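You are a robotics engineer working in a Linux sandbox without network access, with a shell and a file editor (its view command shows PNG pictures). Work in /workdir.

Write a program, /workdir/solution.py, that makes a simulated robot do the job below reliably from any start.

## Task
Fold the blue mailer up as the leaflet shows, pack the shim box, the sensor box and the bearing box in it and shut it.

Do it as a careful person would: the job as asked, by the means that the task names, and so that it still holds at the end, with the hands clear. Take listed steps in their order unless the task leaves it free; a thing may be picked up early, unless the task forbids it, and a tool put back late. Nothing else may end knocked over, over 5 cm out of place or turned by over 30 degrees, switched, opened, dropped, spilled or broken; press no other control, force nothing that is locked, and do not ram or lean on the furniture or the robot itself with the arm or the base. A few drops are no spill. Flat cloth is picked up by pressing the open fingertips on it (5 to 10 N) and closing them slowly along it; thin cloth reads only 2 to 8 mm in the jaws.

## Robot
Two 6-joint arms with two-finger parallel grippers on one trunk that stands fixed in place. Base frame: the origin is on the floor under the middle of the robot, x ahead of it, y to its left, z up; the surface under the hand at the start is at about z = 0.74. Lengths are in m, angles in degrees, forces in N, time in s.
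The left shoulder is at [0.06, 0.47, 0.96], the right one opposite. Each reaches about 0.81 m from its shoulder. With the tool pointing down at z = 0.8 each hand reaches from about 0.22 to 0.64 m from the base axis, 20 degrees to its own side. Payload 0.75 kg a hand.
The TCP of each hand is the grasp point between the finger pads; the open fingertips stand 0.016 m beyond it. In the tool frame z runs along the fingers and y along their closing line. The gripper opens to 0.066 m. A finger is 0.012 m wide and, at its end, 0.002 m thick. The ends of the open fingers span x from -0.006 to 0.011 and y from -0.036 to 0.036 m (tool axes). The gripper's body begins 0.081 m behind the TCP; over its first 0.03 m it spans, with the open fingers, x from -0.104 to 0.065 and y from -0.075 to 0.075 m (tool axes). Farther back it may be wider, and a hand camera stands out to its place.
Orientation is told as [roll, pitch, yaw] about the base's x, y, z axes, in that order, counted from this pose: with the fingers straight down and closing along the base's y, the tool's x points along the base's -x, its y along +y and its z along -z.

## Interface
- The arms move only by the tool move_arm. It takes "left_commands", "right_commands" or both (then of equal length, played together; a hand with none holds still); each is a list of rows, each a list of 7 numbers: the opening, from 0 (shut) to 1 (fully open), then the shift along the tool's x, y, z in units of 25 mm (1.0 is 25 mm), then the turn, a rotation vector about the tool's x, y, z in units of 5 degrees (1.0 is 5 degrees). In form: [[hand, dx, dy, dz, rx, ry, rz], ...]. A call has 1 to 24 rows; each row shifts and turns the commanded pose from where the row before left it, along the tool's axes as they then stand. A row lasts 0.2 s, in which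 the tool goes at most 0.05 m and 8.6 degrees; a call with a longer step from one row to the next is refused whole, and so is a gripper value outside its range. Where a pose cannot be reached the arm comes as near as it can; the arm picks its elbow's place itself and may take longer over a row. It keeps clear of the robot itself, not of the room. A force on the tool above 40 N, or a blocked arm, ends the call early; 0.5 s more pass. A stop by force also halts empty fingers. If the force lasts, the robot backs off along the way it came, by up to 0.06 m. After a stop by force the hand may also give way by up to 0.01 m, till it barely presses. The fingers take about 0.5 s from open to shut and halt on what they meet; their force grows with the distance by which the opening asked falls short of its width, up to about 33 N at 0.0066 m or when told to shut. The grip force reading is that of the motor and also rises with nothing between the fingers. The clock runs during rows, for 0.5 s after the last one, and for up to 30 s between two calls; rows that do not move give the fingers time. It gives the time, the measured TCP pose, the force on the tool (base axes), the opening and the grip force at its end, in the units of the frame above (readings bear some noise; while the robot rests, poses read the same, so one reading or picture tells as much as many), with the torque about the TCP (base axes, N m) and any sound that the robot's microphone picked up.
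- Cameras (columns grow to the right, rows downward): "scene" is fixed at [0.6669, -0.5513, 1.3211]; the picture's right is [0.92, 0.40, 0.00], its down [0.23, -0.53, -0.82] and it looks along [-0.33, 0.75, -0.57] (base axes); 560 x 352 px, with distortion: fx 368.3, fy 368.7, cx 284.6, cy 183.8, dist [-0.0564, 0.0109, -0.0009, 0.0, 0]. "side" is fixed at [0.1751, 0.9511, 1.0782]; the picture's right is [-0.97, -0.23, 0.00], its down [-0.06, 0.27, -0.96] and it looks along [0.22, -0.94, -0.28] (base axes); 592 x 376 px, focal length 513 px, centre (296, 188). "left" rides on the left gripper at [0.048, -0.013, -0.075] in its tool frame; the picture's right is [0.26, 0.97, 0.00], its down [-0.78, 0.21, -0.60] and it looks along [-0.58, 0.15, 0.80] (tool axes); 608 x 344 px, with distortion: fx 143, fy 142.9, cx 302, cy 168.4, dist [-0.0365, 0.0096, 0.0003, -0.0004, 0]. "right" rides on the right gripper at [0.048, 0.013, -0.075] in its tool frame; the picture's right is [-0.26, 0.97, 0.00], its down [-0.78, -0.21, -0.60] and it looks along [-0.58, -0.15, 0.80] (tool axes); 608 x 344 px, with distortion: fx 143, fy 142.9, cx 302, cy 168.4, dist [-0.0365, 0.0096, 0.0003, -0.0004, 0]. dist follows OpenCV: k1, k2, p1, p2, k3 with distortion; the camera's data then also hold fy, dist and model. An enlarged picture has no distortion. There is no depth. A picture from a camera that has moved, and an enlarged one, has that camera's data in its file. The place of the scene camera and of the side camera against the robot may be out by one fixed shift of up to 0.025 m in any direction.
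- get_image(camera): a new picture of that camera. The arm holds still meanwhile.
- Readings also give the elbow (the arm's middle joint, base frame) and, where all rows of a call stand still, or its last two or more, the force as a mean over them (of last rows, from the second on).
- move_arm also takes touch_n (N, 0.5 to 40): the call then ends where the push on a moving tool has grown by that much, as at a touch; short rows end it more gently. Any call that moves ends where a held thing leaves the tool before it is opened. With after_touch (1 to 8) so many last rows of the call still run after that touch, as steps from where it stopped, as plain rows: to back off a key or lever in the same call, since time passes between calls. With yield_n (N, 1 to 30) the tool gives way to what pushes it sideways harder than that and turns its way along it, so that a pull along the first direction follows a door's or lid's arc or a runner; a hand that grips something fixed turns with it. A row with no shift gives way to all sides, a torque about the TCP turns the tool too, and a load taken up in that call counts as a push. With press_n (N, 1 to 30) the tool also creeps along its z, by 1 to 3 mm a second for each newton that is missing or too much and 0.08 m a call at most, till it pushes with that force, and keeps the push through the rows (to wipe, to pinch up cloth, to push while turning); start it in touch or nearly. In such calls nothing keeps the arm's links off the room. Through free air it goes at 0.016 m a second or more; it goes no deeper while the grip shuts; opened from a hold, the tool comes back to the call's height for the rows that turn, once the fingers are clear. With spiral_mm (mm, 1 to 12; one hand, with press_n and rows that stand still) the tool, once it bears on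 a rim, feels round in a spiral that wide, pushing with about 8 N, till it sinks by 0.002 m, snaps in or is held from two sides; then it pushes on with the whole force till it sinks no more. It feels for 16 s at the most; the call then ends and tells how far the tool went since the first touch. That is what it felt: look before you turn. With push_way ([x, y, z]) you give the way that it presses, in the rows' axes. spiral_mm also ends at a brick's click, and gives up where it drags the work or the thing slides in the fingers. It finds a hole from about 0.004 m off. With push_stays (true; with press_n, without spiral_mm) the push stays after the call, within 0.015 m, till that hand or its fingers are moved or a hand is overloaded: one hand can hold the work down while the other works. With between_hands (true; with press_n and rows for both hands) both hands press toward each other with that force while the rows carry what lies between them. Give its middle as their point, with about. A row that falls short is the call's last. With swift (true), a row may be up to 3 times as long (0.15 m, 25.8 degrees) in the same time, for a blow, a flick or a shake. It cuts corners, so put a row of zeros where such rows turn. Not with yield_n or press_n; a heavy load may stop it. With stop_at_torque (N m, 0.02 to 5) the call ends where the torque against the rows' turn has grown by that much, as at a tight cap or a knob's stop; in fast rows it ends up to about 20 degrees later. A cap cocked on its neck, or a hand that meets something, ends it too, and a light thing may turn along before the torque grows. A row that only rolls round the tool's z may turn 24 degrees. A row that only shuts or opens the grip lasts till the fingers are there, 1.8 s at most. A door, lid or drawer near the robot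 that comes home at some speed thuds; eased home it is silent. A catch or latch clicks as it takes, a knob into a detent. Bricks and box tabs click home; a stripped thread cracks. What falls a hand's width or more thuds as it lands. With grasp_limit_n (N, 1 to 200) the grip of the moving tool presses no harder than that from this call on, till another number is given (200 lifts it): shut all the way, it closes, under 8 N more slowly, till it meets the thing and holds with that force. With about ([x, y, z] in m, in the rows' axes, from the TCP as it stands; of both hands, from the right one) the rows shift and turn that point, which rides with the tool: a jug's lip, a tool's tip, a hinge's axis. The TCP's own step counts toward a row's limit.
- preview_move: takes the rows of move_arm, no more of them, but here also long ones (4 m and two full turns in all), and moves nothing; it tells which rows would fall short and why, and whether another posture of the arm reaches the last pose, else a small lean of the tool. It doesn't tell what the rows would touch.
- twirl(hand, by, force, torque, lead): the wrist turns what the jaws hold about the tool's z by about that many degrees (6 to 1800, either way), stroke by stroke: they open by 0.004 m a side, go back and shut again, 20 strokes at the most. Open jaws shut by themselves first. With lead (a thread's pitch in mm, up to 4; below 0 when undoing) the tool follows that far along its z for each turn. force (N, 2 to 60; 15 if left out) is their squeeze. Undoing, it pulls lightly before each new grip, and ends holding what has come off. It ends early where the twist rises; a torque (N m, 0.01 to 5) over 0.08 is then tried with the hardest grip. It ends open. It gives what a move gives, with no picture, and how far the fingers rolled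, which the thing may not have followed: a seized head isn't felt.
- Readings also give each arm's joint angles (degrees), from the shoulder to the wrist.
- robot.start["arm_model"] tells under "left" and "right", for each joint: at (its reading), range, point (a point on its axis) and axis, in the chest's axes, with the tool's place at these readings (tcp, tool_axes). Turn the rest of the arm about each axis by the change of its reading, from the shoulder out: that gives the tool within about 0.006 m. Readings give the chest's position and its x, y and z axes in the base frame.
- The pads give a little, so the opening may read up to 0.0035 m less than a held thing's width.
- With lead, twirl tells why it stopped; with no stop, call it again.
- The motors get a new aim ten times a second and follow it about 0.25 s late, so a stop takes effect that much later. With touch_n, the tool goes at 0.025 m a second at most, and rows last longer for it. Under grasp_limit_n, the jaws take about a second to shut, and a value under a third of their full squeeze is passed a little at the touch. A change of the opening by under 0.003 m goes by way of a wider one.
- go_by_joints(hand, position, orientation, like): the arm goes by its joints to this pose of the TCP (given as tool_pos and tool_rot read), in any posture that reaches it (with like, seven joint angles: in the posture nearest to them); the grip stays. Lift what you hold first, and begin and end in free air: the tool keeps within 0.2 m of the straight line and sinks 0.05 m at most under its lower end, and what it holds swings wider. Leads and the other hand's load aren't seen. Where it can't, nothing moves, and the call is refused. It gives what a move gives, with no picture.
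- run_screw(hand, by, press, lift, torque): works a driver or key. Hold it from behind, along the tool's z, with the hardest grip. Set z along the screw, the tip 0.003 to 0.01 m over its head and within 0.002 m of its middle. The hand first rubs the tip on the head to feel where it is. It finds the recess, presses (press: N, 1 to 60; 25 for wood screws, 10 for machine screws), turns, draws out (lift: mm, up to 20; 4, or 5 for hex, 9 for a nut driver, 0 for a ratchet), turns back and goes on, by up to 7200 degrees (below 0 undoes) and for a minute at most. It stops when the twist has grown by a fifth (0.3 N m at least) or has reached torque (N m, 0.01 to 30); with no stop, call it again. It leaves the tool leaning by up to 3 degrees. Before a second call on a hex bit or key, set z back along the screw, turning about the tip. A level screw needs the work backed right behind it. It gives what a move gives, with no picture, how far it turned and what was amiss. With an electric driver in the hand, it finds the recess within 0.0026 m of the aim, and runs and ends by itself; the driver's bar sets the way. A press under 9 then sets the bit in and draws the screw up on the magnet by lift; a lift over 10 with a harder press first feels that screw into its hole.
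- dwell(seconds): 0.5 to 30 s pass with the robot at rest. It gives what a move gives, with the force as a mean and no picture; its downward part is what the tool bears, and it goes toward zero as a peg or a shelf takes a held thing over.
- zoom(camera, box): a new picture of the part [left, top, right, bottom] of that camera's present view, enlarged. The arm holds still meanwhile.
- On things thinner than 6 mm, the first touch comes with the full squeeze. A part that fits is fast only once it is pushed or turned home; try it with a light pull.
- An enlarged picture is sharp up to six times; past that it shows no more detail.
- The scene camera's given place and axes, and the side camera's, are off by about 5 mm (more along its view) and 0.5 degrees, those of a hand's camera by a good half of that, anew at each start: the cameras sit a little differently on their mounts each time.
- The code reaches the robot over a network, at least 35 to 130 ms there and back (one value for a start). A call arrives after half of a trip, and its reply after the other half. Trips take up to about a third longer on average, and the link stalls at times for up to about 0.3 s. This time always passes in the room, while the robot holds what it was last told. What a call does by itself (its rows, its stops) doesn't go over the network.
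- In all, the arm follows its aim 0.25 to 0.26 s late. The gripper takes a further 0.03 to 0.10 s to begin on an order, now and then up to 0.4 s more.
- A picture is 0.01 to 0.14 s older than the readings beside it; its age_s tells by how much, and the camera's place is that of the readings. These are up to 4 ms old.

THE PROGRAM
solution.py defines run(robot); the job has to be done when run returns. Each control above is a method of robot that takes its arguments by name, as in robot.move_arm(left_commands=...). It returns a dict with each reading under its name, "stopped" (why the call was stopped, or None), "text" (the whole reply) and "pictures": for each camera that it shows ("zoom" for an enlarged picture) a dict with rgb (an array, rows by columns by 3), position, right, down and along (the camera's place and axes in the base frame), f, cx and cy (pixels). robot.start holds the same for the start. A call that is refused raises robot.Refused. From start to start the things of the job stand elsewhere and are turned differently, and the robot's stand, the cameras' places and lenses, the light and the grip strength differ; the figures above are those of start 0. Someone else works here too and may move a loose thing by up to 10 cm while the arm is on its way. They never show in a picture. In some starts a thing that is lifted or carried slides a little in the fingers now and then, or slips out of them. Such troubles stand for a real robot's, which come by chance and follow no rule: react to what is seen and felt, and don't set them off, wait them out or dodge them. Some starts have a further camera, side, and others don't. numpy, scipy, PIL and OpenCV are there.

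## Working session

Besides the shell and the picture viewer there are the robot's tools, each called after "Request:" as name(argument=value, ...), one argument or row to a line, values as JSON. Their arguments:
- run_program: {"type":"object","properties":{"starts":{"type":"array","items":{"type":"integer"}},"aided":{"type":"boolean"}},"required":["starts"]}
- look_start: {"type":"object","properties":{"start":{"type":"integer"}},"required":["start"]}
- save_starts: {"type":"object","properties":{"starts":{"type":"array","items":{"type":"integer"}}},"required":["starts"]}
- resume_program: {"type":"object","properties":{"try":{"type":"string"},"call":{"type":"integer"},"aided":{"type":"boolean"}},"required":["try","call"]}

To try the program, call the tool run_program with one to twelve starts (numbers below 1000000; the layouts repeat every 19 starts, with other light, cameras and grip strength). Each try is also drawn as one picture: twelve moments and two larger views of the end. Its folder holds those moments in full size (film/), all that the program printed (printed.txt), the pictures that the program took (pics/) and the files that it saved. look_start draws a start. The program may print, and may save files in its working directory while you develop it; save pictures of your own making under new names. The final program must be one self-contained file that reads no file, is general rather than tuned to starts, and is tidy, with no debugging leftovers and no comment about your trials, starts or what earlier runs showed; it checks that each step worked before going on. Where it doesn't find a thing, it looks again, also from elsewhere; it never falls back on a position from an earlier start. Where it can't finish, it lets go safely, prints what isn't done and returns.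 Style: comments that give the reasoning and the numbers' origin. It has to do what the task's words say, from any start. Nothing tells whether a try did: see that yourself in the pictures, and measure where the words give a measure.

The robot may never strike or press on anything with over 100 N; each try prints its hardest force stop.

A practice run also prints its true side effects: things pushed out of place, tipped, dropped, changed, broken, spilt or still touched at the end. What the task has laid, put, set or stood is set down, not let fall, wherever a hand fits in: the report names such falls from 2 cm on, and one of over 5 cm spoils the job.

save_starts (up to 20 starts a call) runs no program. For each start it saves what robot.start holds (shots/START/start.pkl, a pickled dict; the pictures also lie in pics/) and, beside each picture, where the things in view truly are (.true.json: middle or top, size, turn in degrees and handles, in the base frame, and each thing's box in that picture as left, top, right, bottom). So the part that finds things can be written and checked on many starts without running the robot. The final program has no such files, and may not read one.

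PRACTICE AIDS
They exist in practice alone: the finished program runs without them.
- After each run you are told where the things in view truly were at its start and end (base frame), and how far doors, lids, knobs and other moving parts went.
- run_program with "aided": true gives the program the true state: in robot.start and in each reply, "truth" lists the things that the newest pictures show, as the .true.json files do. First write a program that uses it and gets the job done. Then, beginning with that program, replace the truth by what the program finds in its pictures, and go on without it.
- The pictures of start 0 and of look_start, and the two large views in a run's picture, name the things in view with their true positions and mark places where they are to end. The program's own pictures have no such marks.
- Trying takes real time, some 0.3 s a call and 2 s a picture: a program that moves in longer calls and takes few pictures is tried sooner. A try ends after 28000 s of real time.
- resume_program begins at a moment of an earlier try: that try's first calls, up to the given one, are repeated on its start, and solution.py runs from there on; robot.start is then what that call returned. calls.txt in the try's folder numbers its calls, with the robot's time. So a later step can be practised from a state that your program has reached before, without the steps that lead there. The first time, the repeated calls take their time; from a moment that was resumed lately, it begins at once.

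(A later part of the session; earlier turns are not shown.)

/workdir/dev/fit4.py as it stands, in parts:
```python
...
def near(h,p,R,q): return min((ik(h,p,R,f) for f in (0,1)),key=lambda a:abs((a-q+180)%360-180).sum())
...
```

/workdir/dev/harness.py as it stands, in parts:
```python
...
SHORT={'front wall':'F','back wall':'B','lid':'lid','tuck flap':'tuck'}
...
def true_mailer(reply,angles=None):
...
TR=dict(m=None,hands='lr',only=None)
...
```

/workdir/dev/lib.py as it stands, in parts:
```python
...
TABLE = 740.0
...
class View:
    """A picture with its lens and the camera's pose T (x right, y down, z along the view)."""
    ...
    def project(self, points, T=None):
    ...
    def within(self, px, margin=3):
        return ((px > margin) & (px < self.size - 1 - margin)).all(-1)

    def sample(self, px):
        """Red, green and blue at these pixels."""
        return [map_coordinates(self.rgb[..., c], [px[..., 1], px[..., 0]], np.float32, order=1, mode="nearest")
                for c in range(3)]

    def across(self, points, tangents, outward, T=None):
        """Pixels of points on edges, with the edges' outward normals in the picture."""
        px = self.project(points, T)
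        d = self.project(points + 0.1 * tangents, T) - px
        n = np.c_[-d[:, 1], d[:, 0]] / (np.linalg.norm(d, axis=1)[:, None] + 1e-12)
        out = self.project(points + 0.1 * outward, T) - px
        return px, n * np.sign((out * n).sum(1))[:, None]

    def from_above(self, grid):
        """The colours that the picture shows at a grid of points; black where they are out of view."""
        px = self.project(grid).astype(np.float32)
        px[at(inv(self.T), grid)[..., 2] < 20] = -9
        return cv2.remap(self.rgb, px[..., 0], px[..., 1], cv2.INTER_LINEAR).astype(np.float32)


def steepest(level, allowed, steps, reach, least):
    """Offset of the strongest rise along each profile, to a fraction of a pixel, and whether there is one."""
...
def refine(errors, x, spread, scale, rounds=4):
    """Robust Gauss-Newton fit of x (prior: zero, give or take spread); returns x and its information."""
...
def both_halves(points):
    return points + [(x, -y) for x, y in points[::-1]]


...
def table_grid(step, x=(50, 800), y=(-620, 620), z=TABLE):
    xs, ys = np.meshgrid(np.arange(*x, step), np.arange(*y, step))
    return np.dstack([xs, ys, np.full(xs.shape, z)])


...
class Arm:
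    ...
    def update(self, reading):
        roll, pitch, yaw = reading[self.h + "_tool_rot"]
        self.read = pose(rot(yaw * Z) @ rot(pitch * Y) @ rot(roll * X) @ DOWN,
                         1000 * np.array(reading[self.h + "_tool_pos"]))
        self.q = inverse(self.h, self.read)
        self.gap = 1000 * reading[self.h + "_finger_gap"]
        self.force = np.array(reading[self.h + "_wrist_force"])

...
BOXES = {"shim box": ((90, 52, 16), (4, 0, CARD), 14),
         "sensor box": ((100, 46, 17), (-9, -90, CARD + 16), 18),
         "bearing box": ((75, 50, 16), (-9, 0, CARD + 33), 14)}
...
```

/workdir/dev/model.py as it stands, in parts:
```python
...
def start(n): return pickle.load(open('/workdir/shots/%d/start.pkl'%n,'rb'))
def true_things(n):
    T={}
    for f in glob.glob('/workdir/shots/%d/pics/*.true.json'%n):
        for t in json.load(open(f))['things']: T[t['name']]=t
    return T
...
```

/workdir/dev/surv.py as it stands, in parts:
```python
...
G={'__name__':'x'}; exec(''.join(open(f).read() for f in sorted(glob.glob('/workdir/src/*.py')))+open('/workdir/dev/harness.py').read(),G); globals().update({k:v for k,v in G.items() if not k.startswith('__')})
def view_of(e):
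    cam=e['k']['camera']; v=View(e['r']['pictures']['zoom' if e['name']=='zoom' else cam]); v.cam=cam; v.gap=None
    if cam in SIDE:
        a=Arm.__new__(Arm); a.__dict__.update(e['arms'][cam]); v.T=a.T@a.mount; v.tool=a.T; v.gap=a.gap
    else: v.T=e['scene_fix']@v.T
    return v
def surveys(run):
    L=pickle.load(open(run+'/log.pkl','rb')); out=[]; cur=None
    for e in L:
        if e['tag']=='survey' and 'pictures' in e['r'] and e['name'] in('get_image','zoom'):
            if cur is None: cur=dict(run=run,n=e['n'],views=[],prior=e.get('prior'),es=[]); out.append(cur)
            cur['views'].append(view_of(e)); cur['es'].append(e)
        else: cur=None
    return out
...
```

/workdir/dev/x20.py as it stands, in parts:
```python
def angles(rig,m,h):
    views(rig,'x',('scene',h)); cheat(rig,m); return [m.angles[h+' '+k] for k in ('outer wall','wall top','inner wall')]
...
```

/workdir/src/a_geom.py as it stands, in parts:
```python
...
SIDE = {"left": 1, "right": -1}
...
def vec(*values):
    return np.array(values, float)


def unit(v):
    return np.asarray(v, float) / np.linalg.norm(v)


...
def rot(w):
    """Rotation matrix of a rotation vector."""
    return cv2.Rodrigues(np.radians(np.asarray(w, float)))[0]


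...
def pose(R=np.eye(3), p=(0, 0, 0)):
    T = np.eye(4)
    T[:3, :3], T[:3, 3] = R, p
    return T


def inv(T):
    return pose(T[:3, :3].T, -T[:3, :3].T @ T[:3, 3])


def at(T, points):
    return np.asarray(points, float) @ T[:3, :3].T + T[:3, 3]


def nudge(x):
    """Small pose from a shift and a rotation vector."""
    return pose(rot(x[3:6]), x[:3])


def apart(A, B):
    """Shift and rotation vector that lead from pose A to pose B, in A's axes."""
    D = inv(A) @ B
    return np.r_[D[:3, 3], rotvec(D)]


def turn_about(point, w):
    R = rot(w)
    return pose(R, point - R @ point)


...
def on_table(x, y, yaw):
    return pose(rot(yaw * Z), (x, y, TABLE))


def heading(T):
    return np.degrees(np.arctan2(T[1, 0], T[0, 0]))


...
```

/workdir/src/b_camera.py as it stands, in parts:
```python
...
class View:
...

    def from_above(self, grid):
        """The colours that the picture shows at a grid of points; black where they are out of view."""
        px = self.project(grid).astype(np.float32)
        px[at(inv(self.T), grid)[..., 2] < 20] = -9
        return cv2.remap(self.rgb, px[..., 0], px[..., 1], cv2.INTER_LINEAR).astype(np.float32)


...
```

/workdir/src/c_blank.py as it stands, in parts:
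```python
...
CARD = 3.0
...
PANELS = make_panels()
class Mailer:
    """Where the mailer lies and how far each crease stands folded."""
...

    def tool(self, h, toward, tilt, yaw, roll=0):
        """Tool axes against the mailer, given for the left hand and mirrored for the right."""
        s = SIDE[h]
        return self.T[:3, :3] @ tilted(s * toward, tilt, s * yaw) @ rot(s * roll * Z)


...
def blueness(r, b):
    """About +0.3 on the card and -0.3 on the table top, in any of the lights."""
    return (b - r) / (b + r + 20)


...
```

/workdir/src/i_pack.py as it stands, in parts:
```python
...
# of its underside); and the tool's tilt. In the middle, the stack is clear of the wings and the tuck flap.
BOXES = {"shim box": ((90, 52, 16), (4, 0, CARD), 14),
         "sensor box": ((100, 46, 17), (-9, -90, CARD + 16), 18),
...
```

View /workdir/v/a.png

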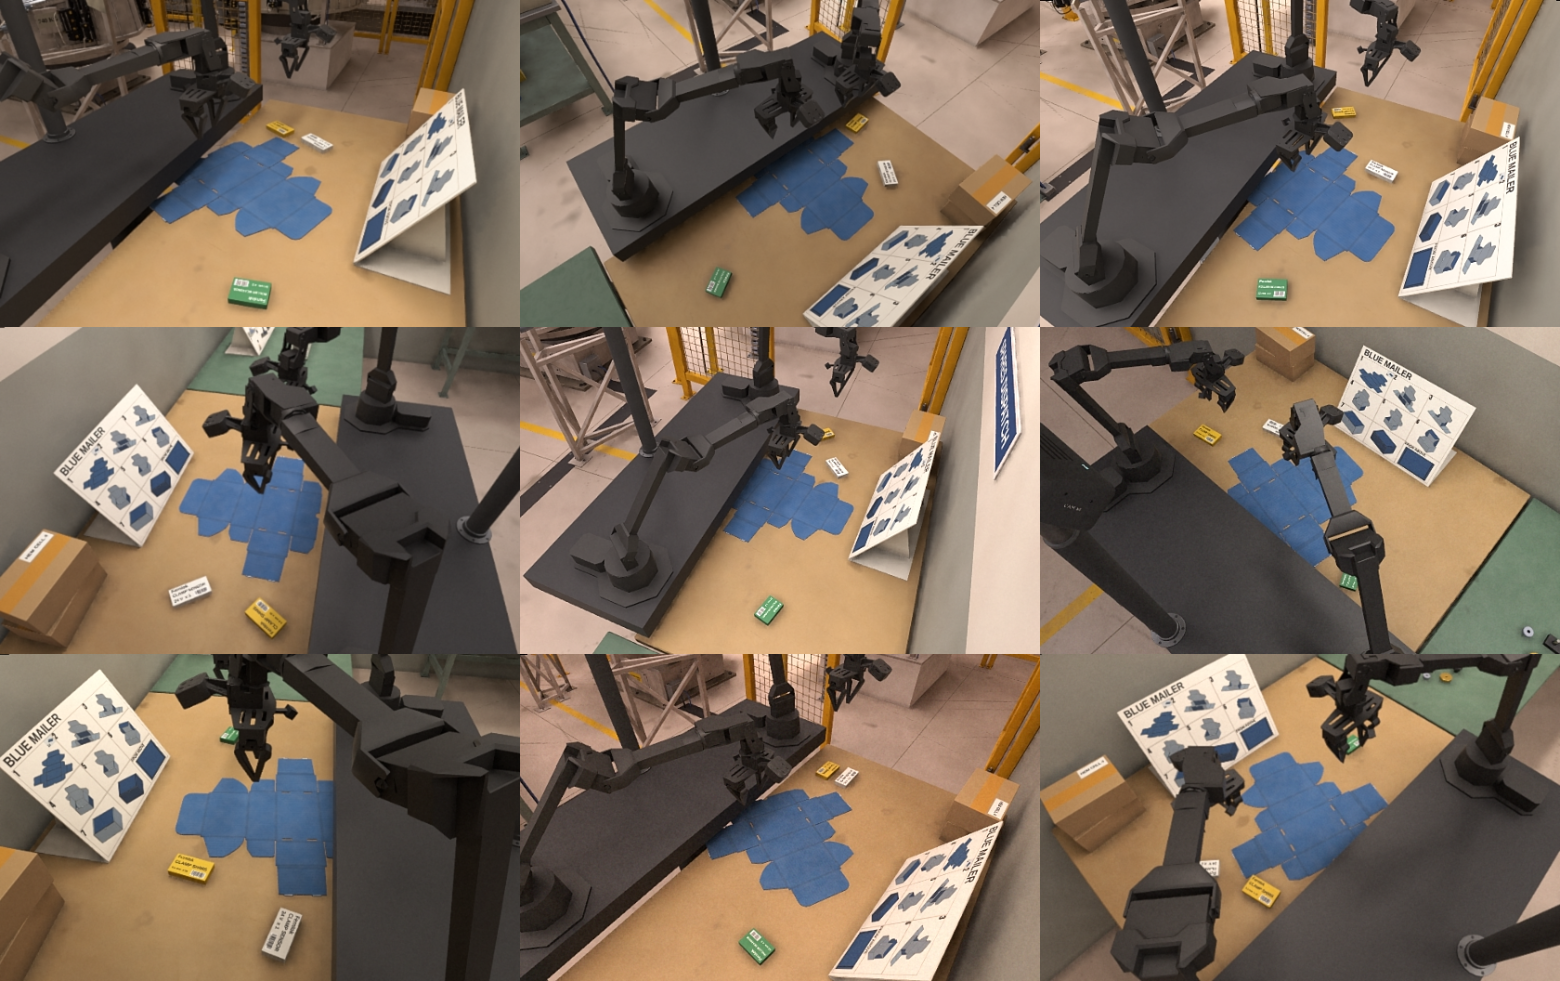

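```bash
cd /workdir; cat > src/c_shape.py <<'E'


# ---------------------------------------------------------------- matching shapes to pictures

class Slab:
    """A convex outline (clockwise from above) with a thickness: a panel of the card, or a box."""

    def __init__(self, outline, thickness):
        corners = np.c_[np.array(outline, float), np.zeros(len(outline))]
        sides = [(a, unit(b - a), np.linalg.norm(b - a)) for a, b in zip(corners, np.roll(corners, -1, 0))]
        ring = np.array([a + s * t for a, t, length in sides for s in np.arange(0, length, 25)])
        self.thickness, self.hull = thickness, np.vstack([ring, ring + thickness * Z])
        self.rim, self.along = np.array([(a + s * t, t) for a, t, length in sides
                                         for s in np.arange(3, length - 2.9, 4)]).transpose(1, 0, 2)
        self.out = np.cross(Z, self.along)


SLABS = {name: Slab(panel[3], CARD) for name, panel in PANELS.items()}


def silhouette(view, slabs, frames, shrink=1, T=None):
    """The pixels that the slabs cover, in a picture shrunk that many times."""
    points = np.vstack([at(frame, slab.hull) for slab, frame in zip(slabs, frames)])
    d = at(inv(view.T if T is None else T), points)
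    ahead = np.hypot(d[:, 0], d[:, 1]) < 3 * d[:, 2]
    px = np.int32(16 * ((view.project(points, T) + 0.5) / shrink - 0.5))
    mask, first = np.zeros(np.int32(view.size[::-1] // shrink), np.uint8), 0
    for slab in slabs:
        part = slice(first, first + len(slab.hull))
        first = part.stop
        if ahead[part].sum() > 2:
            cv2.fillConvexPoly(mask, cv2.convexHull(px[part][ahead[part]]), 1, shift=4)
    return mask


def climb(score, x, steps, halvings):
    """Pattern search for the highest score: step along each axis while that helps, then halve the steps."""
    best = score(x)
    for scale in 0.5 ** np.arange(halvings + 1):
        for _ in range(4):
            before = best
            for step in np.diag(steps * scale)[np.flatnonzero(steps)]:
                for way in (step, -step):
                    moved = False
                    while (new := score(x + way)) > best:
                        x, best, moved = x + way, new, True
                    if moved:
                        break
            if best == before:
                break
    return x, best


def card_evidence(view, shrink):
    """+1 where the picture shows the card's blue, -1 where it shows something bright that is not, and 0
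    where it is dark: the arms are, and they may hide the card."""
    rgb = np.float32(cv2.resize(view.rgb, tuple(np.int32(view.size // shrink).tolist()), interpolation=cv2.INTER_AREA))
    blue = blueness(rgb[..., 0], rgb[..., 2])
    return np.float32(blue > 0.12) - np.float32((blue < -0.1) & (rgb[..., 0] > 75))


def outline_edges(view, frames, T, reach):
    """Where the model's silhouette has an edge of the card near it: for each such point its panel, its place
    on the flat blank, the edge's pixel and its outward normal."""
    covered = silhouette(view, SLABS.values(), frames, T=T)
    rows = []
    for k, (slab, frame) in enumerate(zip(SLABS.values(), frames)):
        eye = at(inv(frame), T[:3, 3])
        # Where a cut edge faces the camera, its far border is the outline; elsewhere its near one is.
        top = (((eye - slab.rim) * slab.out).sum(1) < 0) == (eye[2] > CARD / 2)
        flat = slab.rim + np.outer(top, CARD * Z)
        rows.append((np.full(len(flat), k), flat, at(frame, flat), slab.along @ frame[:3, :3].T, slab.out @ frame[:3, :3].T))
    panel, flat, points, tangents, outward = map(np.concatenate, zip(*rows))
    px, n = view.across(points, tangents, outward, T)
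    ok = view.within(px, 6) & (at(inv(T), points)[:, 2] > 25) & ~((abs(flat[:, 1]) > 244) & (abs(abs(flat[:, 0]) - 30) < 13))
    for beyond in (2, 4):
        i, j = np.int32(np.round(np.where(ok[:, None], px + beyond * n, 0))).T
        ok &= covered[j, i] == 0
    panel, flat, px, n = panel[ok], flat[ok], px[ok], n[ok]
    steps = np.arange(-reach - 5, reach + 5.1, 0.5)
    r, _, b = view.sample(px[:, None] + steps[:, None] * n[:, None])
    blue, allowed = blueness(r, b), np.zeros(r.shape, bool)
    allowed[:, 10:-8] = (np.maximum(blue[:, :-18], blue[:, 5:-13]) > 0.1) & (blue[:, 17:-1] < 0.02) & (r[:, 14:-4] > 70)
    offset, ok = steepest(r, allowed, steps, reach, 15)
    return panel[ok], flat[ok], (px + offset[:, None] * n)[ok], n[ok]


def fit_mailer(views, mailer, spread):
    """Bring the mailer's pose and creases into line with the pictures: first by the overlap of its silhouette
    with the blue, then by the edges. spread tells how far off x, y, the heading and each crease may be.
    Returns the new mailer and the share of its silhouette that lies on something else than card."""
    known = vec(*mailer.angles.values())

    def shaped(x):
        new = Mailer(on_table(*(mailer.T[:2, 3] + x[:2]), heading(mailer.T) + x[2]))
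        new.angles = dict(zip(mailer.angles, known + x[3:len(spread)]))
        return new
    evidence = [card_evidence(view, 2) for view in views]

    def overlap(x):
        frames = shaped(x).frames()
        return sum(cv2.sumElems(e * silhouette(view, SLABS.values(), frames, 2))[0] for view, e in zip(views, evidence)) \
            - 15 * np.abs(x / spread).sum()
    x, _ = climb(overlap, np.zeros(len(spread)), spread * (spread > 2.5), 2)
    # Each camera may be 0.7 mm and 0.2 degrees from where the arm's readings put it.
    x, spread_all = np.r_[x, np.zeros(6 * len(views))], np.r_[spread, np.tile(np.repeat([0.7, 0.2], 3), len(views))]

    def cameras(x):
        return [view.T @ nudge(off) for view, off in zip(views, x[len(spread):].reshape(-1, 6))]
    for reach in (8, 5, 3, 2):
        frames = shaped(x).frames()
        edges = [outline_edges(view, frames, T, reach) for view, T in zip(views, cameras(x))]

        def errors(x):
            frames = np.array(shaped(x).frames())
            return np.concatenate([
                ((view.project((frames[k, :3, :3] @ flat[..., None])[..., 0] + frames[k, :3, 3], T) - seen) * n).sum(1)
                for view, T, (k, flat, seen, n) in zip(views, cameras(x), edges)])
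        x, _ = refine(errors, x, spread_all, max(0.6, reach / 3), 2)
    frames = shaped(x).frames()
    seen = np.concatenate([e[silhouette(view, SLABS.values(), frames, 2, T) > 0] for view, e, T in zip(views, evidence, cameras(x))])
    return shaped(x), (seen < 0).sum() / max((seen != 0).sum(), 1), (np.abs(errors(x)) < 1).sum()
E
python3 - <<'E'
s=open('/workdir/src/c_blank.py').read()
s=s.replace('''    def tool(self, h, toward''','''    def frames(self):
        """The frames of all panels, in the order of PANELS."""
        done = {}
        for name, (parent, crease, axis, _) in PANELS.items():
            done[name] = done[parent] @ turn_about(vec(*crease, CARD / 2), self.angles[name] * axis) if parent else self.T
        return list(done.values())

    def tool(self, h, toward''')
open('/workdir/src/c_blank.py','w').write(s)
E
sed -n 1,8p src/a_geom.py; sed -n 38,82p src/a_geom.py
cat > dev/tsurv.py <<'E'
from surv import *
def spread_for(m):
    s=[10,10,4]
    for k,a in m.angles.items():
        up=abs(a)>1 or any(abs(m.angles[p])>15 for p in chain(k))
        s.append(6 if up else 0.5)
    return np.array(s,float)
def chain(k):
    p=PANELS[k][0]; return [] if p=='floor' else [p]+chain(p)
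def overlay(views,m):
    o=[]
    for v in views:
        im=cv2.resize(((v.rgb/255.)**.7*255).astype(np.uint8),None,fx=1,fy=1); k=silhouette(v,SLABS.values(),m.frames()); im[cv2.morphologyEx(k,cv2.MORPH_GRADIENT,np.ones((2,2),np.uint8))>0]=(255,0,0); o.append(cv2.resize(im,(608,344)))
    return np.hstack(o)[...,::-1]
if __name__=='__main__':
  rng=np.random.default_rng(0); ims=[]
  for s in [s for r in sys.argv[1:] for s in surveys(r)]:
    t=Mailer(s['prior'][0]); t.angles=dict(s['prior'][1]); TR['m']=t; G['_LAST']['T']=None
    for e in s['es']: t=true_mailer(e['r'],t.angles) if 'truth' in e['r'] and len(e['r']['truth'])>3 else t
    t.T=s['es'][0]['fix']@t.T
    m=Mailer(t.T@pose(rot(rng.normal()*3*Z),(*(rng.normal(size=2)*8),0))); sp=spread_for(t)
    m.angles={k:a+(rng.normal()*5 if w>1 else 0) for (k,a),w in zip(t.angles.items(),sp[3:])}
    V=[v for v in s['views'] if v.cam in SIDE]; t0=time.time(); f,bad,n=fit_mailer(V,m,sp); d=apart(t.T,f.T)
    print(s['run'][-10:-7],s['n'],'%.1fs bad %.2f n %d'%(time.time()-t0,bad,n),d[[0,1,5]],' '.join('%s%.0f:%+.0f'%(SHORT[k],a,f.angles[k]-a) for k,a in t.angles.items() if abs(f.angles[k]-a)>2.5))
    ims.append(overlay(V,f))
  cv2.imwrite('/workdir/v/a.png',np.vstack(ims[:4]))
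E
cd dev; python3 tsurv.py ../runs/06[4-9]_start1 ../runs/07[0-4]_start1
```

```text
import re

import cv2
import numpy as np
from scipy.ndimage import map_coordinates
from scipy.optimize import least_squares

# All lengths are in mm and all angles in degrees; the robot's metres are converted on the way in.
    return (a + 180) % 360 - 180


def rot(w):
    """Rotation matrix of a rotation vector."""
    return cv2.Rodrigues(np.radians(np.asarray(w, float)))[0]


def rotvec(R):
    return np.degrees(cv2.Rodrigues(np.ascontiguousarray(R[:3, :3]))[0].ravel())


def pose(R=np.eye(3), p=(0, 0, 0)):
    T = np.eye(4)
    T[:3, :3], T[:3, 3] = R, p
    return T


def inv(T):
    return pose(T[:3, :3].T, -T[:3, :3].T @ T[:3, 3])


def at(T, points):
    return np.asarray(points, float) @ T[:3, :3].T + T[:3, 3]


def nudge(x):
    """Small pose from a shift and a rotation vector."""
    return pose(rot(x[3:6]), x[:3])


def apart(A, B):
    """Shift and rotation vector that lead from pose A to pose B, in A's axes."""
    D = inv(A) @ B
    return np.r_[D[:3, 3], rotvec(D)]


def turn_about(point, w):
    R = rot(w)
    return pose(R, point - R @ point)


def blend(A, B, t):
    return pose(A[:3, :3] @ rot(t * apart(A, B)[3:]), A[:3, 3] + t * (B[:3, 3] - A[:3, 3]))

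064 45 0.2s bad 0.03 n 298 [-0.7 -0.6 -0.1] 
064 55 0.2s bad 0.02 n 299 [-0.7 -0.7 -0.2] 
064 86 0.2s bad 0.01 n 258 [-1.3 -1.7 -0. ] lid0:-3 Lbe11:-3 Lwing0:-3 Rwing0:-3
065 129 0.2s bad 0.04 n 392 [-0.7 -0.6 -0.1] lid-12:-4 Ltop1:-4
066 161 0.3s bad 0.01 n 391 [-0.4 -2.  -0.1] F40:+3 Rfe1:-4
066 206 0.3s bad 0.03 n 291 [ 0.3 -1.1  0.1] tuck0:+7 Lfe-13:+3
066 211 0.3s bad 0.03 n 379 [-0.3 -0.6  0. ] lid-12:-4
066 256 0.3s bad 0.03 n 345 [-0.4 -0.1  0. ] F89:-4 B80:+3 tuck0:-3 Lfe102:-4 Lbe95:+5
066 301 0.3s bad 0.04 n 365 [-0.5 -0.5 -0.1] F89:-4 B80:+4 tuck0:-3 Lfe102:+7 Rfe102:-3 Rbe95:-4
066 319 0.3s bad 0.01 n 110 [-0.1 -0.6 -0.1] B86:-6 lid-12:+3 tuck0:+5 Lbe-11:-5 Lwing-1:+5 Rfe102:+3 Rbe-12:-11
066 338 0.3s bad 0.02 n 259 [-0.2 -0.7  0.1] Lfe102:+4 Lbe-11:+6 Lwing-1:+4 Lout50:+5 Ltop-0:+3 Rfe102:-6
067 211 0.3s bad 0.03 n 359 [-0.6 -0.2  0. ] lid-12:-3 Rwing1:-10
067 243 0.3s bad 0.03 n 401 [-0.2 -0.1 -0. ] F89:-5 B80:+5 lid-12:-3 Lfe102:-10
067 274 0.3s bad 0.05 n 433 [-0.4 -0.1  0. ] F89:-5 B80:+6 lid-12:-3 Lfe102:-11 Rfe102:-3
067 290 0.2s bad 0.03 n 107 [-0.2 -1.1 -0.1] F82:+5 lid-12:+5 Lfe102:+5 Lwing1:+3 Rfe102:-7 Rbe102:+5 Rwing1:-10
067 309 0.3s bad 0.04 n 275 [-0.6 -1.   0.1] F82:+3 Lbe95:+7 Ltop2:-4 Rfe102:+6
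067 336 0.3s bad 0.04 n 359 [-0.7  0.4  0.2] lid-16:-12 tuck0:-7 Lfe89:-9 Lbe90:+4 Lwing1:+9 Ltop32:+6 Rbe102:+6 Rwing1:+4
067 352 0.3s bad 0.04 n 168 [ 0.6 -0.2 -0.2] B86:-3 tuck0:-3 Lfe72:-4 Lbe90:+15 Lout14:-3 Rfe102:-3 Rbe102:+7 Rwing1:+6 Rout-2:+3
067 364 0.3s bad 0.05 n 102 [-0.4 -3.3 -0. ] F83:-15 B83:-3 lid-16:+8 tuck0:-6 Lfe74:-6 Lbe90:-9 Lwing1:-5 Lout21:-9 Ltop38:-4 Lin72:+4 Rbe102:+4 Rout-20:+7 Rin1:-3
067 375 0.4s bad 0.05 n 81 [-0.4 -4.7  0.3] F83:+4 lid-16:+5 tuck0:-5 Lfe74:+4 Lbe90:+4 Lwing1:-3 Lout22:-9 Ltop38:-8 Lin72:+7 Rfe102:-4 Rwing1:-5 Rout-24:+5 Rin2:+5
067 388 0.4s bad 0.05 n 88 [ 1.4 -3.4 -0.3] F82:-3 B83:+14 lid-16:+5 tuck0:-4 Lfe74:-7 Lbe90:-5 Lout22:-7 Lin72:-3 Rfe102:+7 Rout-21:+11 Rtop0:+3 Rin0:-9
067 399 0.3s bad 0.06 n 89 [ 0.9 -3.7 -0.2] B83:+4 lid-16:-6 tuck0:-7 Lfe74:+3 Lbe90:+4 Lwing1:-5 Lout22:-8 Rfe102:-6 Rbe102:+4 Rwing1:+6 Rout-22:+12 Rtop-0:+7 Rin-0:-14
068 278 0.3s bad 0.07 n 360 [-0.5 -0.5  0. ] F89:-5 B80:+3 lid-12:-13 tuck0:-6 Lbe95:+7 Lwing1:-7 Rfe102:+6 Rwing1:-6
068 294 0.3s bad 0.03 n 131 [ 0.2 -0.6 -0.1] lid-12:-6 Lfe102:+5
068 305 0.3s bad 0.03 n 131 [ 0.1 -0.8 -0.1] tuck0:-5 Lfe102:+6 Lbe95:-9 Lwing1:-5 Ltop-1:-4 Rwing1:-7
068 316 0.3s bad 0.04 n 292 [-0.5 -0.9  0.2] F82:+3 lid-16:+3 Lfe102:-4 Lbe95:+7 Rfe102:+5 Rbe102:-4
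070 337 0.3s bad 0.05 n 493 [-0.7 -0.2  0.2] F82:+3 Lfe90:+3 Ltop79:+5 Lin100:-5 Rbe102:+3
070 353 0.4s bad 0.01 n 118 [ 1.1 -0.7 -0.1] F83:-6 B84:-4 tuck0:-4 Lbe90:-6 Lwing1:-3 Lin100:+4 Rwing1:-3
070 364 0.3s bad 0.01 n 82 [-3.2 -1.7  1.7] lid-16:+3 tuck0:-7 Lfe90:+11 Lbe90:-6 Lwing1:+5 Ltop79:+7 Rwing1:+5 Rtop-1:+4 Rin2:-11
070 375 0.3s bad 0.01 n 112 [ 0.9 -0.9 -0.1] F83:+4 B84:+5 tuck0:-7 Lfe90:+7 Lbe90:+5 Lin100:-6 Rbe102:+5 Rwing1:-5 Rtop5:+7 Rin10:-7
070 388 0.3s bad 0.02 n 296 [-0.  -0.9 -0.1] F83:+5 B84:-3 lid-16:+4 Lfe90:-3 Lbe90:+3 Ltop79:+7 Lin100:+5 Rfe102:+7 Rbe102:-3
071 353 0.3s bad 0.01 n 114 [ 0.8 -0.7 -0.1] B84:-4 lid-16:-4 tuck0:+6 Lbe90:+4 Lwing1:-6 Ltop79:-5 Lin100:+6 Rfe102:+5 Rwing1:-4
071 364 0.3s bad 0.01 n 114 [ 1.1 -0.6 -0.2] F83:-16 B84:-4 tuck0:+8 Lbe90:+7 Ltop79:-19 Rfe102:+3 Rbe102:+9
071 375 0.4s bad 0.01 n 114 [ 0.7 -0.7 -0.1] lid-16:+8 Lfe90:-4 Ltop79:+6 Lin100:-9 Rbe102:+3 Rwing1:-6
071 386 0.3s bad 0.01 n 114 [ 1.  -0.7 -0.1] B84:+5 Lbe90:+4 Lwing1:-4 Lin100:-3 Rbe102:+6 Rwing1:-6
071 397 0.3s bad 0.02 n 61 [-12.4   1.    3.9] B84:-6 Lfe90:+4 Lbe90:-3 Lwing1:+9 Lin100:+7 Rfe102:+3 Rin5:-3
071 410 0.4s bad 0.02 n 237 [-1.5 -1.6 -0. ] F83:-6 B84:-4 lid-16:+4 Lfe90:+6 Rfe102:+4 Rout50:-3
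071 431 0.3s bad 0.06 n 502 [-1.  -0.2  0. ] lid-16:-7 tuck0:-6 Lfe90:-3 Lwing1:+5 Lin100:+8 Rbe90:+4 Rout90:+3 Rin100:+9
071 452 0.3s bad 0.03 n 365 [ 0.1 -0.2 -0.1] Lfe90:+7 Lbe90:-11 Lin100:-4 Rfe90:-5 Rwing1:-3 Rout90:+3 Rtop79:-9
073 454 0.3s bad 0.04 n 376 [-0.2 -0.5 -0.1] Lbe90:-7 Lwing1:-4 Ltop79:+9 Rfe90:+4
073 470 0.3s bad 0.04 n 374 [ 0.9 -0.6 -0. ] Lbe90:+8 Ltop79:+4 Lin100:+4 Rfe90:-4 Rbe90:-12 Rin100:+3
073 489 0.4s bad 0.04 n 352 [-0.  -0.7  0.1] Lbe90:+6 Lin100:-3 Rfe90:-3 Rbe90:-3 Rwing1:-10 Rtop79:-7
073 503 0.3s bad 0.03 n 436 [ 1.4 -0.6 -0.1] Lfe90:+4 Lbe90:-4 Ltop80:-3 Lin100:+4 Rfe90:+11 Rbe90:-8 Rin100:+7
073 519 0.3s bad 0.06 n 339 [ 0.3 -1.6  0.5] F83:+3 tuck-0:-8 Lfe90:+7 Lwing1:-3 Lin100:-6 Rfe90:-6 Rbe90:+6 Rout90:+3 Rtop79:-3 Rin101:+7
073 534 0.5s bad 0.07 n 161 [-1.1  0.4 -0.1] lid30:+3 tuck58:+8 Lfe90:+6 Lbe90:-3 Lwing-8:+4 Lout90:+4 Lin100:-6 Rfe90:+6 Rwing-2:-12
073 548 0.3s bad 0.05 n 6 [-5.3 -1.3  0.5] tuck12:+6 Lfe90:-5 Lwing-21:-10 Lout90:+3 Ltop81:+4 Lin98:+3 Rfe90:+5 Rin90:+6
074 503 0.3s bad 0.14 n 451 [-1.3 -0.5 -0.3] F83:+3 B88:-3 Lfe90:-5 Lwing102:-5 Ltop79:-9 Rfe90:-6 Rbe90:-6 Rout90:+5 Rtop79:+3 Rin100:-10
074 517 0.4s bad 0.10 n 468 [1.8 0.1 0.3] B88:-3 tuck1:+3 Lbe90:+7 Lwing102:-5 Ltop79:+4 Rfe90:+12 Rtop79:+6
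074 532 0.5s bad 0.08 n 552 [ 1.5 -0.7  0.6] lid67:-32 tuck58:-3 Lfe90:+3 Lwing102:-13 Lout90:+3 Lin101:-6 Rfe90:+3 Rbe90:+3 Rwing102:-5 Rout90:+12 Rtop79:-6 Rin101:-9
074 544 0.3s bad 0.14 n 336 [ 0.2  1.2 -0.2] tuck58:-4 Lfe90:-3 Lbe90:+3 Lwing102:+5 Lout90:+3 Ltop78:+3 Lin101:+5 Rfe90:-10 Rbe90:-6 Rwing102:-7 Rin101:-4
```

```bash
cd /workdir/dev; cat > tbox0.py <<'E'
from surv import *
import model
def chroma(rgb): l=np.log(np.float32(rgb)+6); return np.stack([l[...,0]-l[...,1],l[...,2]-l[...,1],l[...,1]],-1)
out={}
for n in range(19):
    S=model.start(n); t=model.true_things(n)
    for cam in ('scene','left','right'):
        v=View(S['pictures'][cam]); top=v.from_above(table_grid(8,(200,620),(-520,520))).reshape(-1,3); top=top[(blueness(top[:,0],top[:,2])<-.12)&(top[:,0]>70)]
        if len(top)<200: continue
        ref=np.median(chroma(top),0); out.setdefault('table '+cam[0],[]).append(ref); out.setdefault('tspread '+cam[0],[]).append(np.percentile(abs(chroma(top)-ref),80,axis=0))
        for k in BOXES:
            if k not in t: continue
            g=np.stack(np.meshgrid(np.arange(-34,35,2.),np.arange(-20,21,2.),[16.]),-1)[:,:,0]
            c=v.from_above(at(on_table(*1000*np.array(t[k]['centre'][:2]),t[k]['yaw']),g)).reshape(-1,3)
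            d=chroma(c)-ref; m=np.median(d,0)
            if m[2]>-.8 and np.hypot(*m[:2])>.15: out.setdefault(k+' '+cam[0],[]).append(m)
np.set_printoptions(precision=2)
for k,v in sorted(out.items()): print(k,len(v),np.min(v,0),np.median(v,0),np.max(v,0))
E
python3 tbox0.py
```

```text
bearing box r 13 [-0.59 -0.02 -0.1 ] [-0.49  0.02 -0.01] [-0.15  0.04  0.07]
bearing box s 19 [-0.54  0.01 -0.67] [-0.46  0.03 -0.02] [-0.14  0.3   0.17]
sensor box l 18 [-0.22  0.19 -0.24] [-0.17  0.29  0.3 ] [-0.08  0.34  0.43]
sensor box r 8 [-0.23  0.24 -0.55] [-0.16  0.28  0.11] [-0.1   0.33  0.31]
sensor box s 19 [-0.21  0.16 -0.54] [-0.16  0.28  0.21] [-0.07  0.32  0.39]
shim box l 17 [-0.05 -0.86 -0.37] [ 0.   -0.52  0.11] [ 0.01 -0.45  0.27]
shim box r 5 [-0.07 -0.69 -0.24] [-0.   -0.67 -0.03] [ 0.03 -0.28  0.17]
shim box s 16 [-0.08 -0.83 -0.34] [ 0.   -0.54  0.04] [ 0.04 -0.29  0.25]
table l 19 [ 0.18 -0.41  4.74] [ 0.24 -0.34  4.98] [ 0.27 -0.29  5.11]
table r 19 [ 0.17 -0.38  4.88] [ 0.22 -0.34  5.08] [ 0.26 -0.29  5.26]
table s 19 [ 0.16 -0.38  4.83] [ 0.22 -0.33  5.07] [ 0.28 -0.27  5.25]
tspread l 19 [0.01 0.03 0.07] [0.02 0.03 0.16] [0.03 0.04 0.2 ]
tspread r 19 [0.01 0.02 0.07] [0.02 0.03 0.12] [0.03 0.05 0.2 ]
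tspread s 19 [0.01 0.02 0.08] [0.02 0.03 0.17] [0.04 0.04 0.24]
```

```bash
cd /workdir; python3 - <<'E'
s=open('src/c_shape.py').read()
s=s.replace('''def fit_mailer(views, mailer, spread):''','''def fit_mailer(views, mailer, spread, unsure=()):''')
s=s.replace('''    x, _ = climb(overlap, np.zeros(len(spread)), spread * (spread > 2.5), 2)
''','''    x = np.zeros(len(spread))
    for _ in range(1 + bool(unsure)):
        x, _ = climb(overlap, x, np.minimum(spread, 12) * (spread > 2.5), 2)
        # A crease that may not have done what it was meant to is tried all the way round.
        for k in (list(mailer.angles).index(name) for name in unsure):
            axis = np.eye(len(x))[3 + k]
            x = max([x] + [x + (a - known[k] - x[3 + k]) * axis for a in range(-20, 121, 10)], key=overlap)
''')
s=s.replace('''    Returns the new mailer and the share of its silhouette that lies on something else than card."""''','''    Returns the new mailer, the share of its silhouette that lies on something else than card, and the
    number of edge points that it meets within a pixel."""''')
s+='''

# Length, width and height of each box, and how its chroma differs from the table's (medians of scene
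# and hand pictures; the table's own chroma varies by 0.03 within a picture).
BOXES = {"shim box": ((90, 52, 16), (0, -0.55)),
         "sensor box": ((100, 46, 17), (-0.16, 0.28)),
         "bearing box": ((75, 50, 16), (-0.48, 0.02))}


def box_slab(name, margin=0):
    length, width, height = BOXES[name][0]
    return Slab(both_halves([(-length / 2 - margin, width / 2 + margin), (length / 2 + margin, width / 2 + margin)]), height)


def tones(rgb):
    """Red and blue against green, and green itself, as logarithms: so brightness and colour cast only add."""
    r, g, b = np.moveaxis(np.log(np.float32(rgb) + 6), -1, 0)
    return np.stack([r - g, b - g, g], -1)


def box_evidence(view, name):
    """+1 where the picture shows this box's colour, -1 where it shows the table or the card, else 0."""
    top = view.from_above(table_grid(10, (200, 620), (-540, 540))).reshape(-1, 3)
    top = top[(blueness(top[:, 0], top[:, 2]) < -0.12) & (top[:, 0] > 70)]
    if len(top) < 30:
        return np.zeros(view.rgb.shape[:2], np.float32)
    off, colour = tones(cv2.blur(view.rgb, (2, 2))) - np.median(tones(top), 0), vec(*BOXES[name][1])
    share = off[..., :2] @ colour / (colour @ colour)
    aside = np.linalg.norm(off[..., :2] - share[..., None] * colour, axis=-1)
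    # White has the chroma of the grey robot, so it must also be about as bright as the table.
    box = (share > 0.55) & (share < 2) & (aside < 0.14) & (off[..., 2] > (-0.3 if name == "sensor box" else -0.9))
    ground = (np.linalg.norm(off[..., :2], axis=-1) < 0.4 * np.linalg.norm(colour)) | (off[..., 1] > 0.55)
    return np.float32(box) - np.float32(ground & (off[..., 2] > -1))


def spot_box(views, name, z=0, near=None):
    """Pose of a box that lies z over the table, with its x along its length, and how well it matches (a
    box in full view has about 0.6): first a search of the pictures as seen from above, then its silhouette."""
    (length, width, height), step = BOXES[name][0], 5
    span = ((90, 700), (-650, 650)) if near is None else near[:2, 3:] + vec(-110, 110)
    grid = table_grid(step, *span, TABLE + z + height)
    evidence = [box_evidence(view, name) for view in views]
    tops = np.array([view.from_above(grid, e) for view, e in zip(views, evidence)])
    top, found = tops.sum(0) / np.maximum(np.abs(tops).sum(0), 1), []
    for yaw in range(0, 180, 12):
        x, y = np.moveaxis(np.abs(step * (np.dstack(np.meshgrid(range(27), range(27))) - 13) @ rot(yaw * Z)[:2, :2]), -1, 0)
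        beyond = np.maximum(x - length / 2, y - width / 2)
        inside, ring = np.float32(beyond < 0), np.float32((beyond > 9) & (beyond < 22))
        score = cv2.matchTemplate(top, inside / inside.sum(), cv2.TM_CCORR) \\
            - cv2.matchTemplate(np.maximum(top, 0), 1.5 * ring / ring.sum(), cv2.TM_CCORR)
        _, best, _, (i, j) = cv2.minMaxLoc(score)
        found.append((best, *grid[j + 13, i + 13, :2], yaw))
    match, *x = max(found)
    slabs = [box_slab(name)]

    def overlap(x):
        return sum(cv2.sumElems(e * silhouette(view, slabs, [pose(p=z * Z) @ on_table(*x)]))[0] for view, e in zip(views, evidence))
    return on_table(*climb(overlap, vec(*x), vec(4, 4, 4), 3)[0]), match
'''
open('src/c_shape.py','w').write(s)
s=open('src/b_camera.py').read()
s=s.replace('''    def from_above(self, grid):
        """The colours that the picture shows at a grid of points; black where they are out of view."""''','''    def from_above(self, grid, image=None):
        """What the picture, or a map made from it, shows at a grid of points; zero where they are out of view."""''')
s=s.replace("cv2.remap(self.rgb, px","cv2.remap(self.rgb if image is None else image, px")
open('src/b_camera.py','w').write(s)
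E
sed -i 's/^BOXES = {"shim box": ((90, 52, 16), (4/BOXES_OLD = {"shim box": ((90, 52, 16), (4/' src/i_pack.py
cd dev; cat > tbox1.py <<'E'
from surv import *
import model
for n in range(19):
    S=model.start(n); t=model.true_things(n); o=[]
    for k in BOXES:
        if k not in t: continue
        t0=time.time(); T,q=spot_box([View(S['pictures']['scene'])],k); e=T[:2,3]-1000*np.array(t[k]['centre'][:2])
        o.append('%s %.2f (%.0f %.0f %.0f)'%(k[:2],q,*e,(heading(T)-t[k]['yaw']+90)%180-90))
    print(n,' '.join(o),'%.2fs'%(time.time()-t0))
# hand views of a calibration
import glob
for run in sorted(glob.glob('../runs/*'))[10:30]:
    try: L=pickle.load(open(run+'/log.pkl','rb'))
    except Exception: continue
    P=[e for e in L if e['name']=='get_image' and e['k']['camera'] in SIDE]
    if len(P)<12 or P[0]['n']>5 or 'truth' not in P[0]['r'] or 'mount' not in L[-1]['arms']['left']: continue
    for e in P[:12]:
        e['arms'][e['k']['camera']].update({k:L[-1]['arms'][e['k']['camera']][k] for k in('error','mount')}); e.setdefault('scene_fix',np.eye(4)); v=view_of(e); o=[]
        t={x['name']:x for f in P[:12] for x in f['r']['truth']}
        for k in BOXES:
            if k in t:
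                T,q=spot_box([v],k); d=T[:2,3]-1000*np.array(t[k]['centre'][:2])
                if q>.2: o.append('%s %.2f (%.0f %.0f %.0f)'%(k[:2],q,*d,(heading(T)-t[k]['yaw']+90)%180-90))
        if o: print(run[-10:],e['n'],' '.join(o))
E
python3 tbox1.py | head -60
```

```text
0 sh 0.50 (-23 10 1) se 0.92 (-25 12 3) be 0.78 (-20 4 0) 0.03s
1 sh 0.70 (-4 8 5) se 0.56 (2 16 -2) be 0.82 (-1 -8 2) 0.03s
2 sh 0.69 (-34 2 18) se 0.99 (-24 9 1) be 0.82 (-19 1 1) 0.03s
3 sh 0.80 (2 17 7) se 0.99 (1 19 -2) be 0.81 (-2 18 -1) 0.03s
4 sh 0.74 (9 15 0) se 0.99 (8 14 1) be 0.34 (-118 -399 -55) 0.03s
5 sh 0.76 (-0 8 0) se 0.99 (1 4 0) be 0.00 (83 -188 -37) 0.03s
6 sh 0.80 (-1 34 15) se 0.97 (-1 40 -3) be 0.85 (0 24 -0) 0.03s
7 sh 0.00 (-186 -94 49) se 0.98 (-12 18 -1) be 0.82 (-12 21 -2) 0.03s
8 sh 0.59 (-4 24 2) se 0.98 (0 24 3) be 0.79 (-4 22 0) 0.03s
9 sh 0.62 (27 0 1) se 0.64 (28 0 -3) be 0.49 (28 0 -1) 0.03s
10 sh 0.73 (0 6 1) se 0.91 (-2 3 1) be 0.73 (-3 -4 19) 0.03s
11 sh 0.63 (-6 -1 -1) se 0.96 (-8 -3 0) be 0.75 (-2 -2 -8) 0.03s
12 sh 0.77 (0 -13 4) se 0.95 (1 -17 0) be 0.83 (3 -9 2) 0.03s
13 sh 0.67 (3 27 2) se 0.92 (2 30 -0) be 0.83 (2 24 1) 0.03s
14 sh 0.78 (-10 6 -0) se 1.00 (-8 3 0) be 0.77 (-18 0 6) 0.03s
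15 sh 0.73 (-2 -21 2) se 0.90 (-6 -20 0) be 0.82 (-2 -24 6) 0.03s
16 sh 0.69 (-16 9 5) se 0.99 (-16 8 1) be 0.89 (-17 6 -2) 0.03s
17 sh 0.71 (-16 41 21) se 0.98 (-6 35 3) be 0.80 (-14 20 2) 0.03s
18 sh 0.71 (16 -10 1) se 0.40 (21 -12 -4) be 0.55 (14 -15 10) 0.03s
010_start3 4 se 0.94 (-2 3 1)
010_start3 6 sh 0.84 (-8 4 1) se 0.96 (-3 5 1)
010_start3 8 se 0.99 (-4 4 1) be 0.77 (0 1 19)
010_start3 10 se 0.70 (-358 -305 -80) be 0.88 (0 -11 -1)
010_start3 12 se 0.66 (-360 -16 -83) be 0.59 (-5 1 45)
010_start3 14 sh 0.51 (-26 -12 2) se 0.82 (-362 4 -82) be 0.77 (-4 -8 13)
010_start3 17 se 0.29 (-22 -19 -77) be 0.81 (1 1 1)
010_start3 19 se 0.87 (-3 4 -1)
010_start3 21 sh 0.43 (-1 30 89) se 0.43 (-6 31 55)
010_start3 23 sh 0.21 (-12 2 -53) se 0.72 (-4 21 39)
010_start3 25 sh 0.66 (1 6 14) se 0.73 (-3 8 1)
010_start3 27 se 0.68 (-358 -134 86)
016_start1 4 se 0.88 (3 5 0)
016_start1 6 sh 0.22 (-1 34 -88) se 0.55 (156 -438 -12)
016_start1 8 se 0.54 (153 -304 -7)
016_start1 10 se 0.54 (158 -337 -10)
016_start1 12 se 0.49 (-18 -973 81) be 0.75 (-9 -18 5)
016_start1 14 se 0.37 (-65 -966 85)
016_start1 17 se 0.65 (7 13 0)
016_start1 19 se 0.50 (161 -394 -3)
016_start1 21 sh 0.64 (1 10 45) se 0.53 (156 -350 -5)
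016_start1 23 sh 0.66 (0 2 45) se 0.75 (3 16 -3)
016_start1 25 sh 0.20 (-5 -23 45) se 0.54 (-313 332 89)
016_start1 27 sh 0.61 (2 -2 45) se 0.72 (-1 4 -1)
022_start1 3 se 0.88 (2 5 0)
022_start1 5 sh 0.22 (1 12 10) se 0.53 (154 -447 -13)
022_start1 7 se 0.55 (154 -305 -5)
022_start1 9 se 0.56 (160 -340 -8)
022_start1 11 se 0.46 (-17 -973 81) be 0.73 (-6 -16 12)
022_start1 13 se 0.30 (-42 -965 81)
022_start1 16 se 0.67 (9 15 4)
022_start1 18 se 0.49 (154 -158 -3)
022_start1 20 sh 0.63 (-1 13 1) se 0.53 (156 -349 -6)
022_start1 22 sh 0.64 (-3 11 49) se 0.73 (6 17 -3)
022_start1 24 sh 0.21 (-5 -21 45) se 0.54 (-301 327 73)
022_start1 26 sh 0.63 (0 -2 46) se 0.63 (-1 4 -0)
```

```bash
cd /workdir; python3 - <<'E'
s=open('src/c_shape.py').read()
s=s.replace('''        score = cv2.matchTemplate(top, inside / inside.sum(), cv2.TM_CCORR) \\
            - cv2.matchTemplate(np.maximum(top, 0), 1.5 * ring / ring.sum(), cv2.TM_CCORR)
''','''        # The box's colour inside counts only with bare ground round it: the leaflet is white too.
        score = np.maximum(cv2.matchTemplate(top, inside / inside.sum(), cv2.TM_CCORR), 0) \\
            * cv2.matchTemplate(top, -ring / ring.sum(), cv2.TM_CCORR)
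''')
s=s.replace("span = ((90, 700), (-650, 650)) if","span = ((105, 715), (-655, 655)) if")
s=s.replace("(a\n    box in full view has about 0.6)","(a\n    box in full view has 0.5 or more)")
s=s.replace('''    slabs = [box_slab(name)]
''','''    slabs = [box_slab(name)]
    evidence = [e + 0.3 * (e == 0) for e in evidence]       # its label and shaded sides belong to it too
''')
open('src/c_shape.py','w').write(s)
E
cd dev; python3 tbox1.py | head -43
```

```text
0 sh 0.42 (-23 8 37) se 0.74 (-22 10 1) be 0.78 (-20 4 0) 0.04s
1 sh 0.59 (-4 -2 38) se 0.50 (2 15 -3) be 0.57 (-2 -8 1) 0.04s
2 sh 0.41 (-23 7 -1) se 0.99 (-22 8 0) be 0.82 (-19 1 2) 0.04s
3 sh 0.73 (1 18 0) se 0.94 (2 18 -1) be 0.81 (-2 18 -1) 0.04s
4 sh 0.74 (9 15 0) se 0.98 (10 12 -0) be 0.14 (-128 -400 -54) 0.04s
5 sh 0.76 (-0 7 0) se 0.99 (1 4 0) be 0.00 (251 -188 35) 0.03s
6 sh 0.75 (-3 38 5) se 0.89 (-1 40 -3) be 0.85 (0 24 2) 0.04s
7 sh 0.00 (108 -974 -35) se 0.97 (-10 19 0) be 0.82 (-12 21 -2) 0.04s
8 sh 0.39 (-4 24 2) se 0.76 (0 24 3) be 0.79 (-4 22 0) 0.04s
9 sh 0.60 (27 0 1) se 0.46 (28 -3 -3) be 0.17 (33 -9 -24) 0.03s
10 sh 0.71 (0 6 1) se 0.91 (-2 3 1) be 0.40 (-4 -8 -12) 0.04s
11 sh 0.63 (-6 -1 -1) se 0.96 (-8 -2 0) be 0.53 (-4 -4 -2) 0.04s
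12 sh 0.75 (0 -14 2) se 0.93 (2 -18 2) be 0.83 (3 -9 2) 0.04s
13 sh 0.62 (3 28 4) se 0.84 (2 30 -0) be 0.83 (0 24 -2) 0.03s
14 sh 0.77 (-10 6 -1) se 0.96 (-8 4 -0) be 0.52 (-18 -15 8) 0.04s
15 sh 0.71 (-2 -21 2) se 0.61 (-6 -20 3) be 0.71 (-2 -24 6) 0.03s
16 sh 0.44 (-15 10 -2) se 0.94 (-16 8 1) be 0.89 (-18 6 -0) 0.04s
17 sh 0.66 (-11 31 -1) se 0.95 (-6 30 -3) be 0.80 (-14 19 2) 0.04s
18 sh 0.69 (16 -10 0) se 0.17 (-16 -8 87) be 0.28 (20 -9 -4) 0.04s
010_start3 4 se 0.55 (-2 3 1)
010_start3 6 sh 0.52 (-7 4 2) se 0.76 (-3 5 1)
010_start3 8 se 0.97 (-4 4 1) be 0.61 (2 2 11)
010_start3 10 be 0.67 (4 -14 3)
010_start3 12 se 0.22 (-360 -15 -83)
010_start3 14 se 0.25 (-362 2 -81) be 0.58 (0 -9 5)
010_start3 17 be 0.78 (1 2 1)
010_start3 19 se 0.61 (-3 4 0)
010_start3 21 sh 0.22 (0 32 85) se 0.23 (-4 -9 -33)
010_start3 23 se 0.47 (-2 8 -2)
010_start3 25 sh 0.40 (-6 14 37) se 0.38 (-3 8 1)
010_start3 27 se 0.37 (-3 6 3)
016_start1 4 se 0.62 (3 5 0)
016_start1 6 se 0.40 (155 -422 -15)
016_start1 8 se 0.27 (153 -303 -8)
016_start1 10 se 0.21 (181 -402 49)
016_start1 12 be 0.43 (-5 -7 1)
016_start1 17 se 0.34 (188 -366 85)
016_start1 19 se 0.36 (161 -491 -15)
016_start1 21 sh 0.54 (-1 13 2) se 0.21 (156 -350 -6)
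016_start1 23 sh 0.52 (-2 3 46) se 0.56 (4 16 -3)
016_start1 27 sh 0.49 (0 -1 45) se 0.35 (-1 4 -1)
022_start1 3 se 0.62 (3 6 1)
022_start1 5 se 0.39 (158 -370 -12)
```

```bash
cd /workdir/dev; cat > tbox2.py <<'E'
from surv import *
import model
L=pickle.load(open('../runs/022_start1/log.pkl','rb')); P=[e for e in L if e['name']=='get_image' and e['k']['camera'] in SIDE]; V=[]
for e in P:
    if e['n'] in (20,22,26): e['arms'][e['k']['camera']].update({k:L[-1]['arms'][e['k']['camera']][k] for k in('error','mount')}); e.setdefault('scene_fix',np.eye(4)); V.append(view_of(e))
V+=[View(model.start(0)['pictures']['scene']),View(model.start(0)['pictures']['left'])]
ims=[]
for v in V:
    T,q=spot_box([v],'shim box'); px=v.project(T[:3,3]).astype(int); e=box_evidence(v,'shim box'); k=silhouette(v,[box_slab('shim box')],[T])
    pad=lambda a:cv2.resize(cv2.copyMakeBorder(a,60,60,60,60,0)[px[1]+15:px[1]+105,px[0]+15:px[0]+105],None,fx=3,fy=3,interpolation=0)
    E=np.dstack([np.uint8(127+127*e)]*3); E[cv2.morphologyEx(k,cv2.MORPH_GRADIENT,np.ones((2,2),np.uint8))>0]=(0,0,255)
    ims.append(np.vstack([pad(v.rgb[...,::-1].copy()),pad(E)]))
cv2.imwrite('../v/a.png',np.hstack(ims))
E
python3 tbox2.py
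```

```text
(no output)
```

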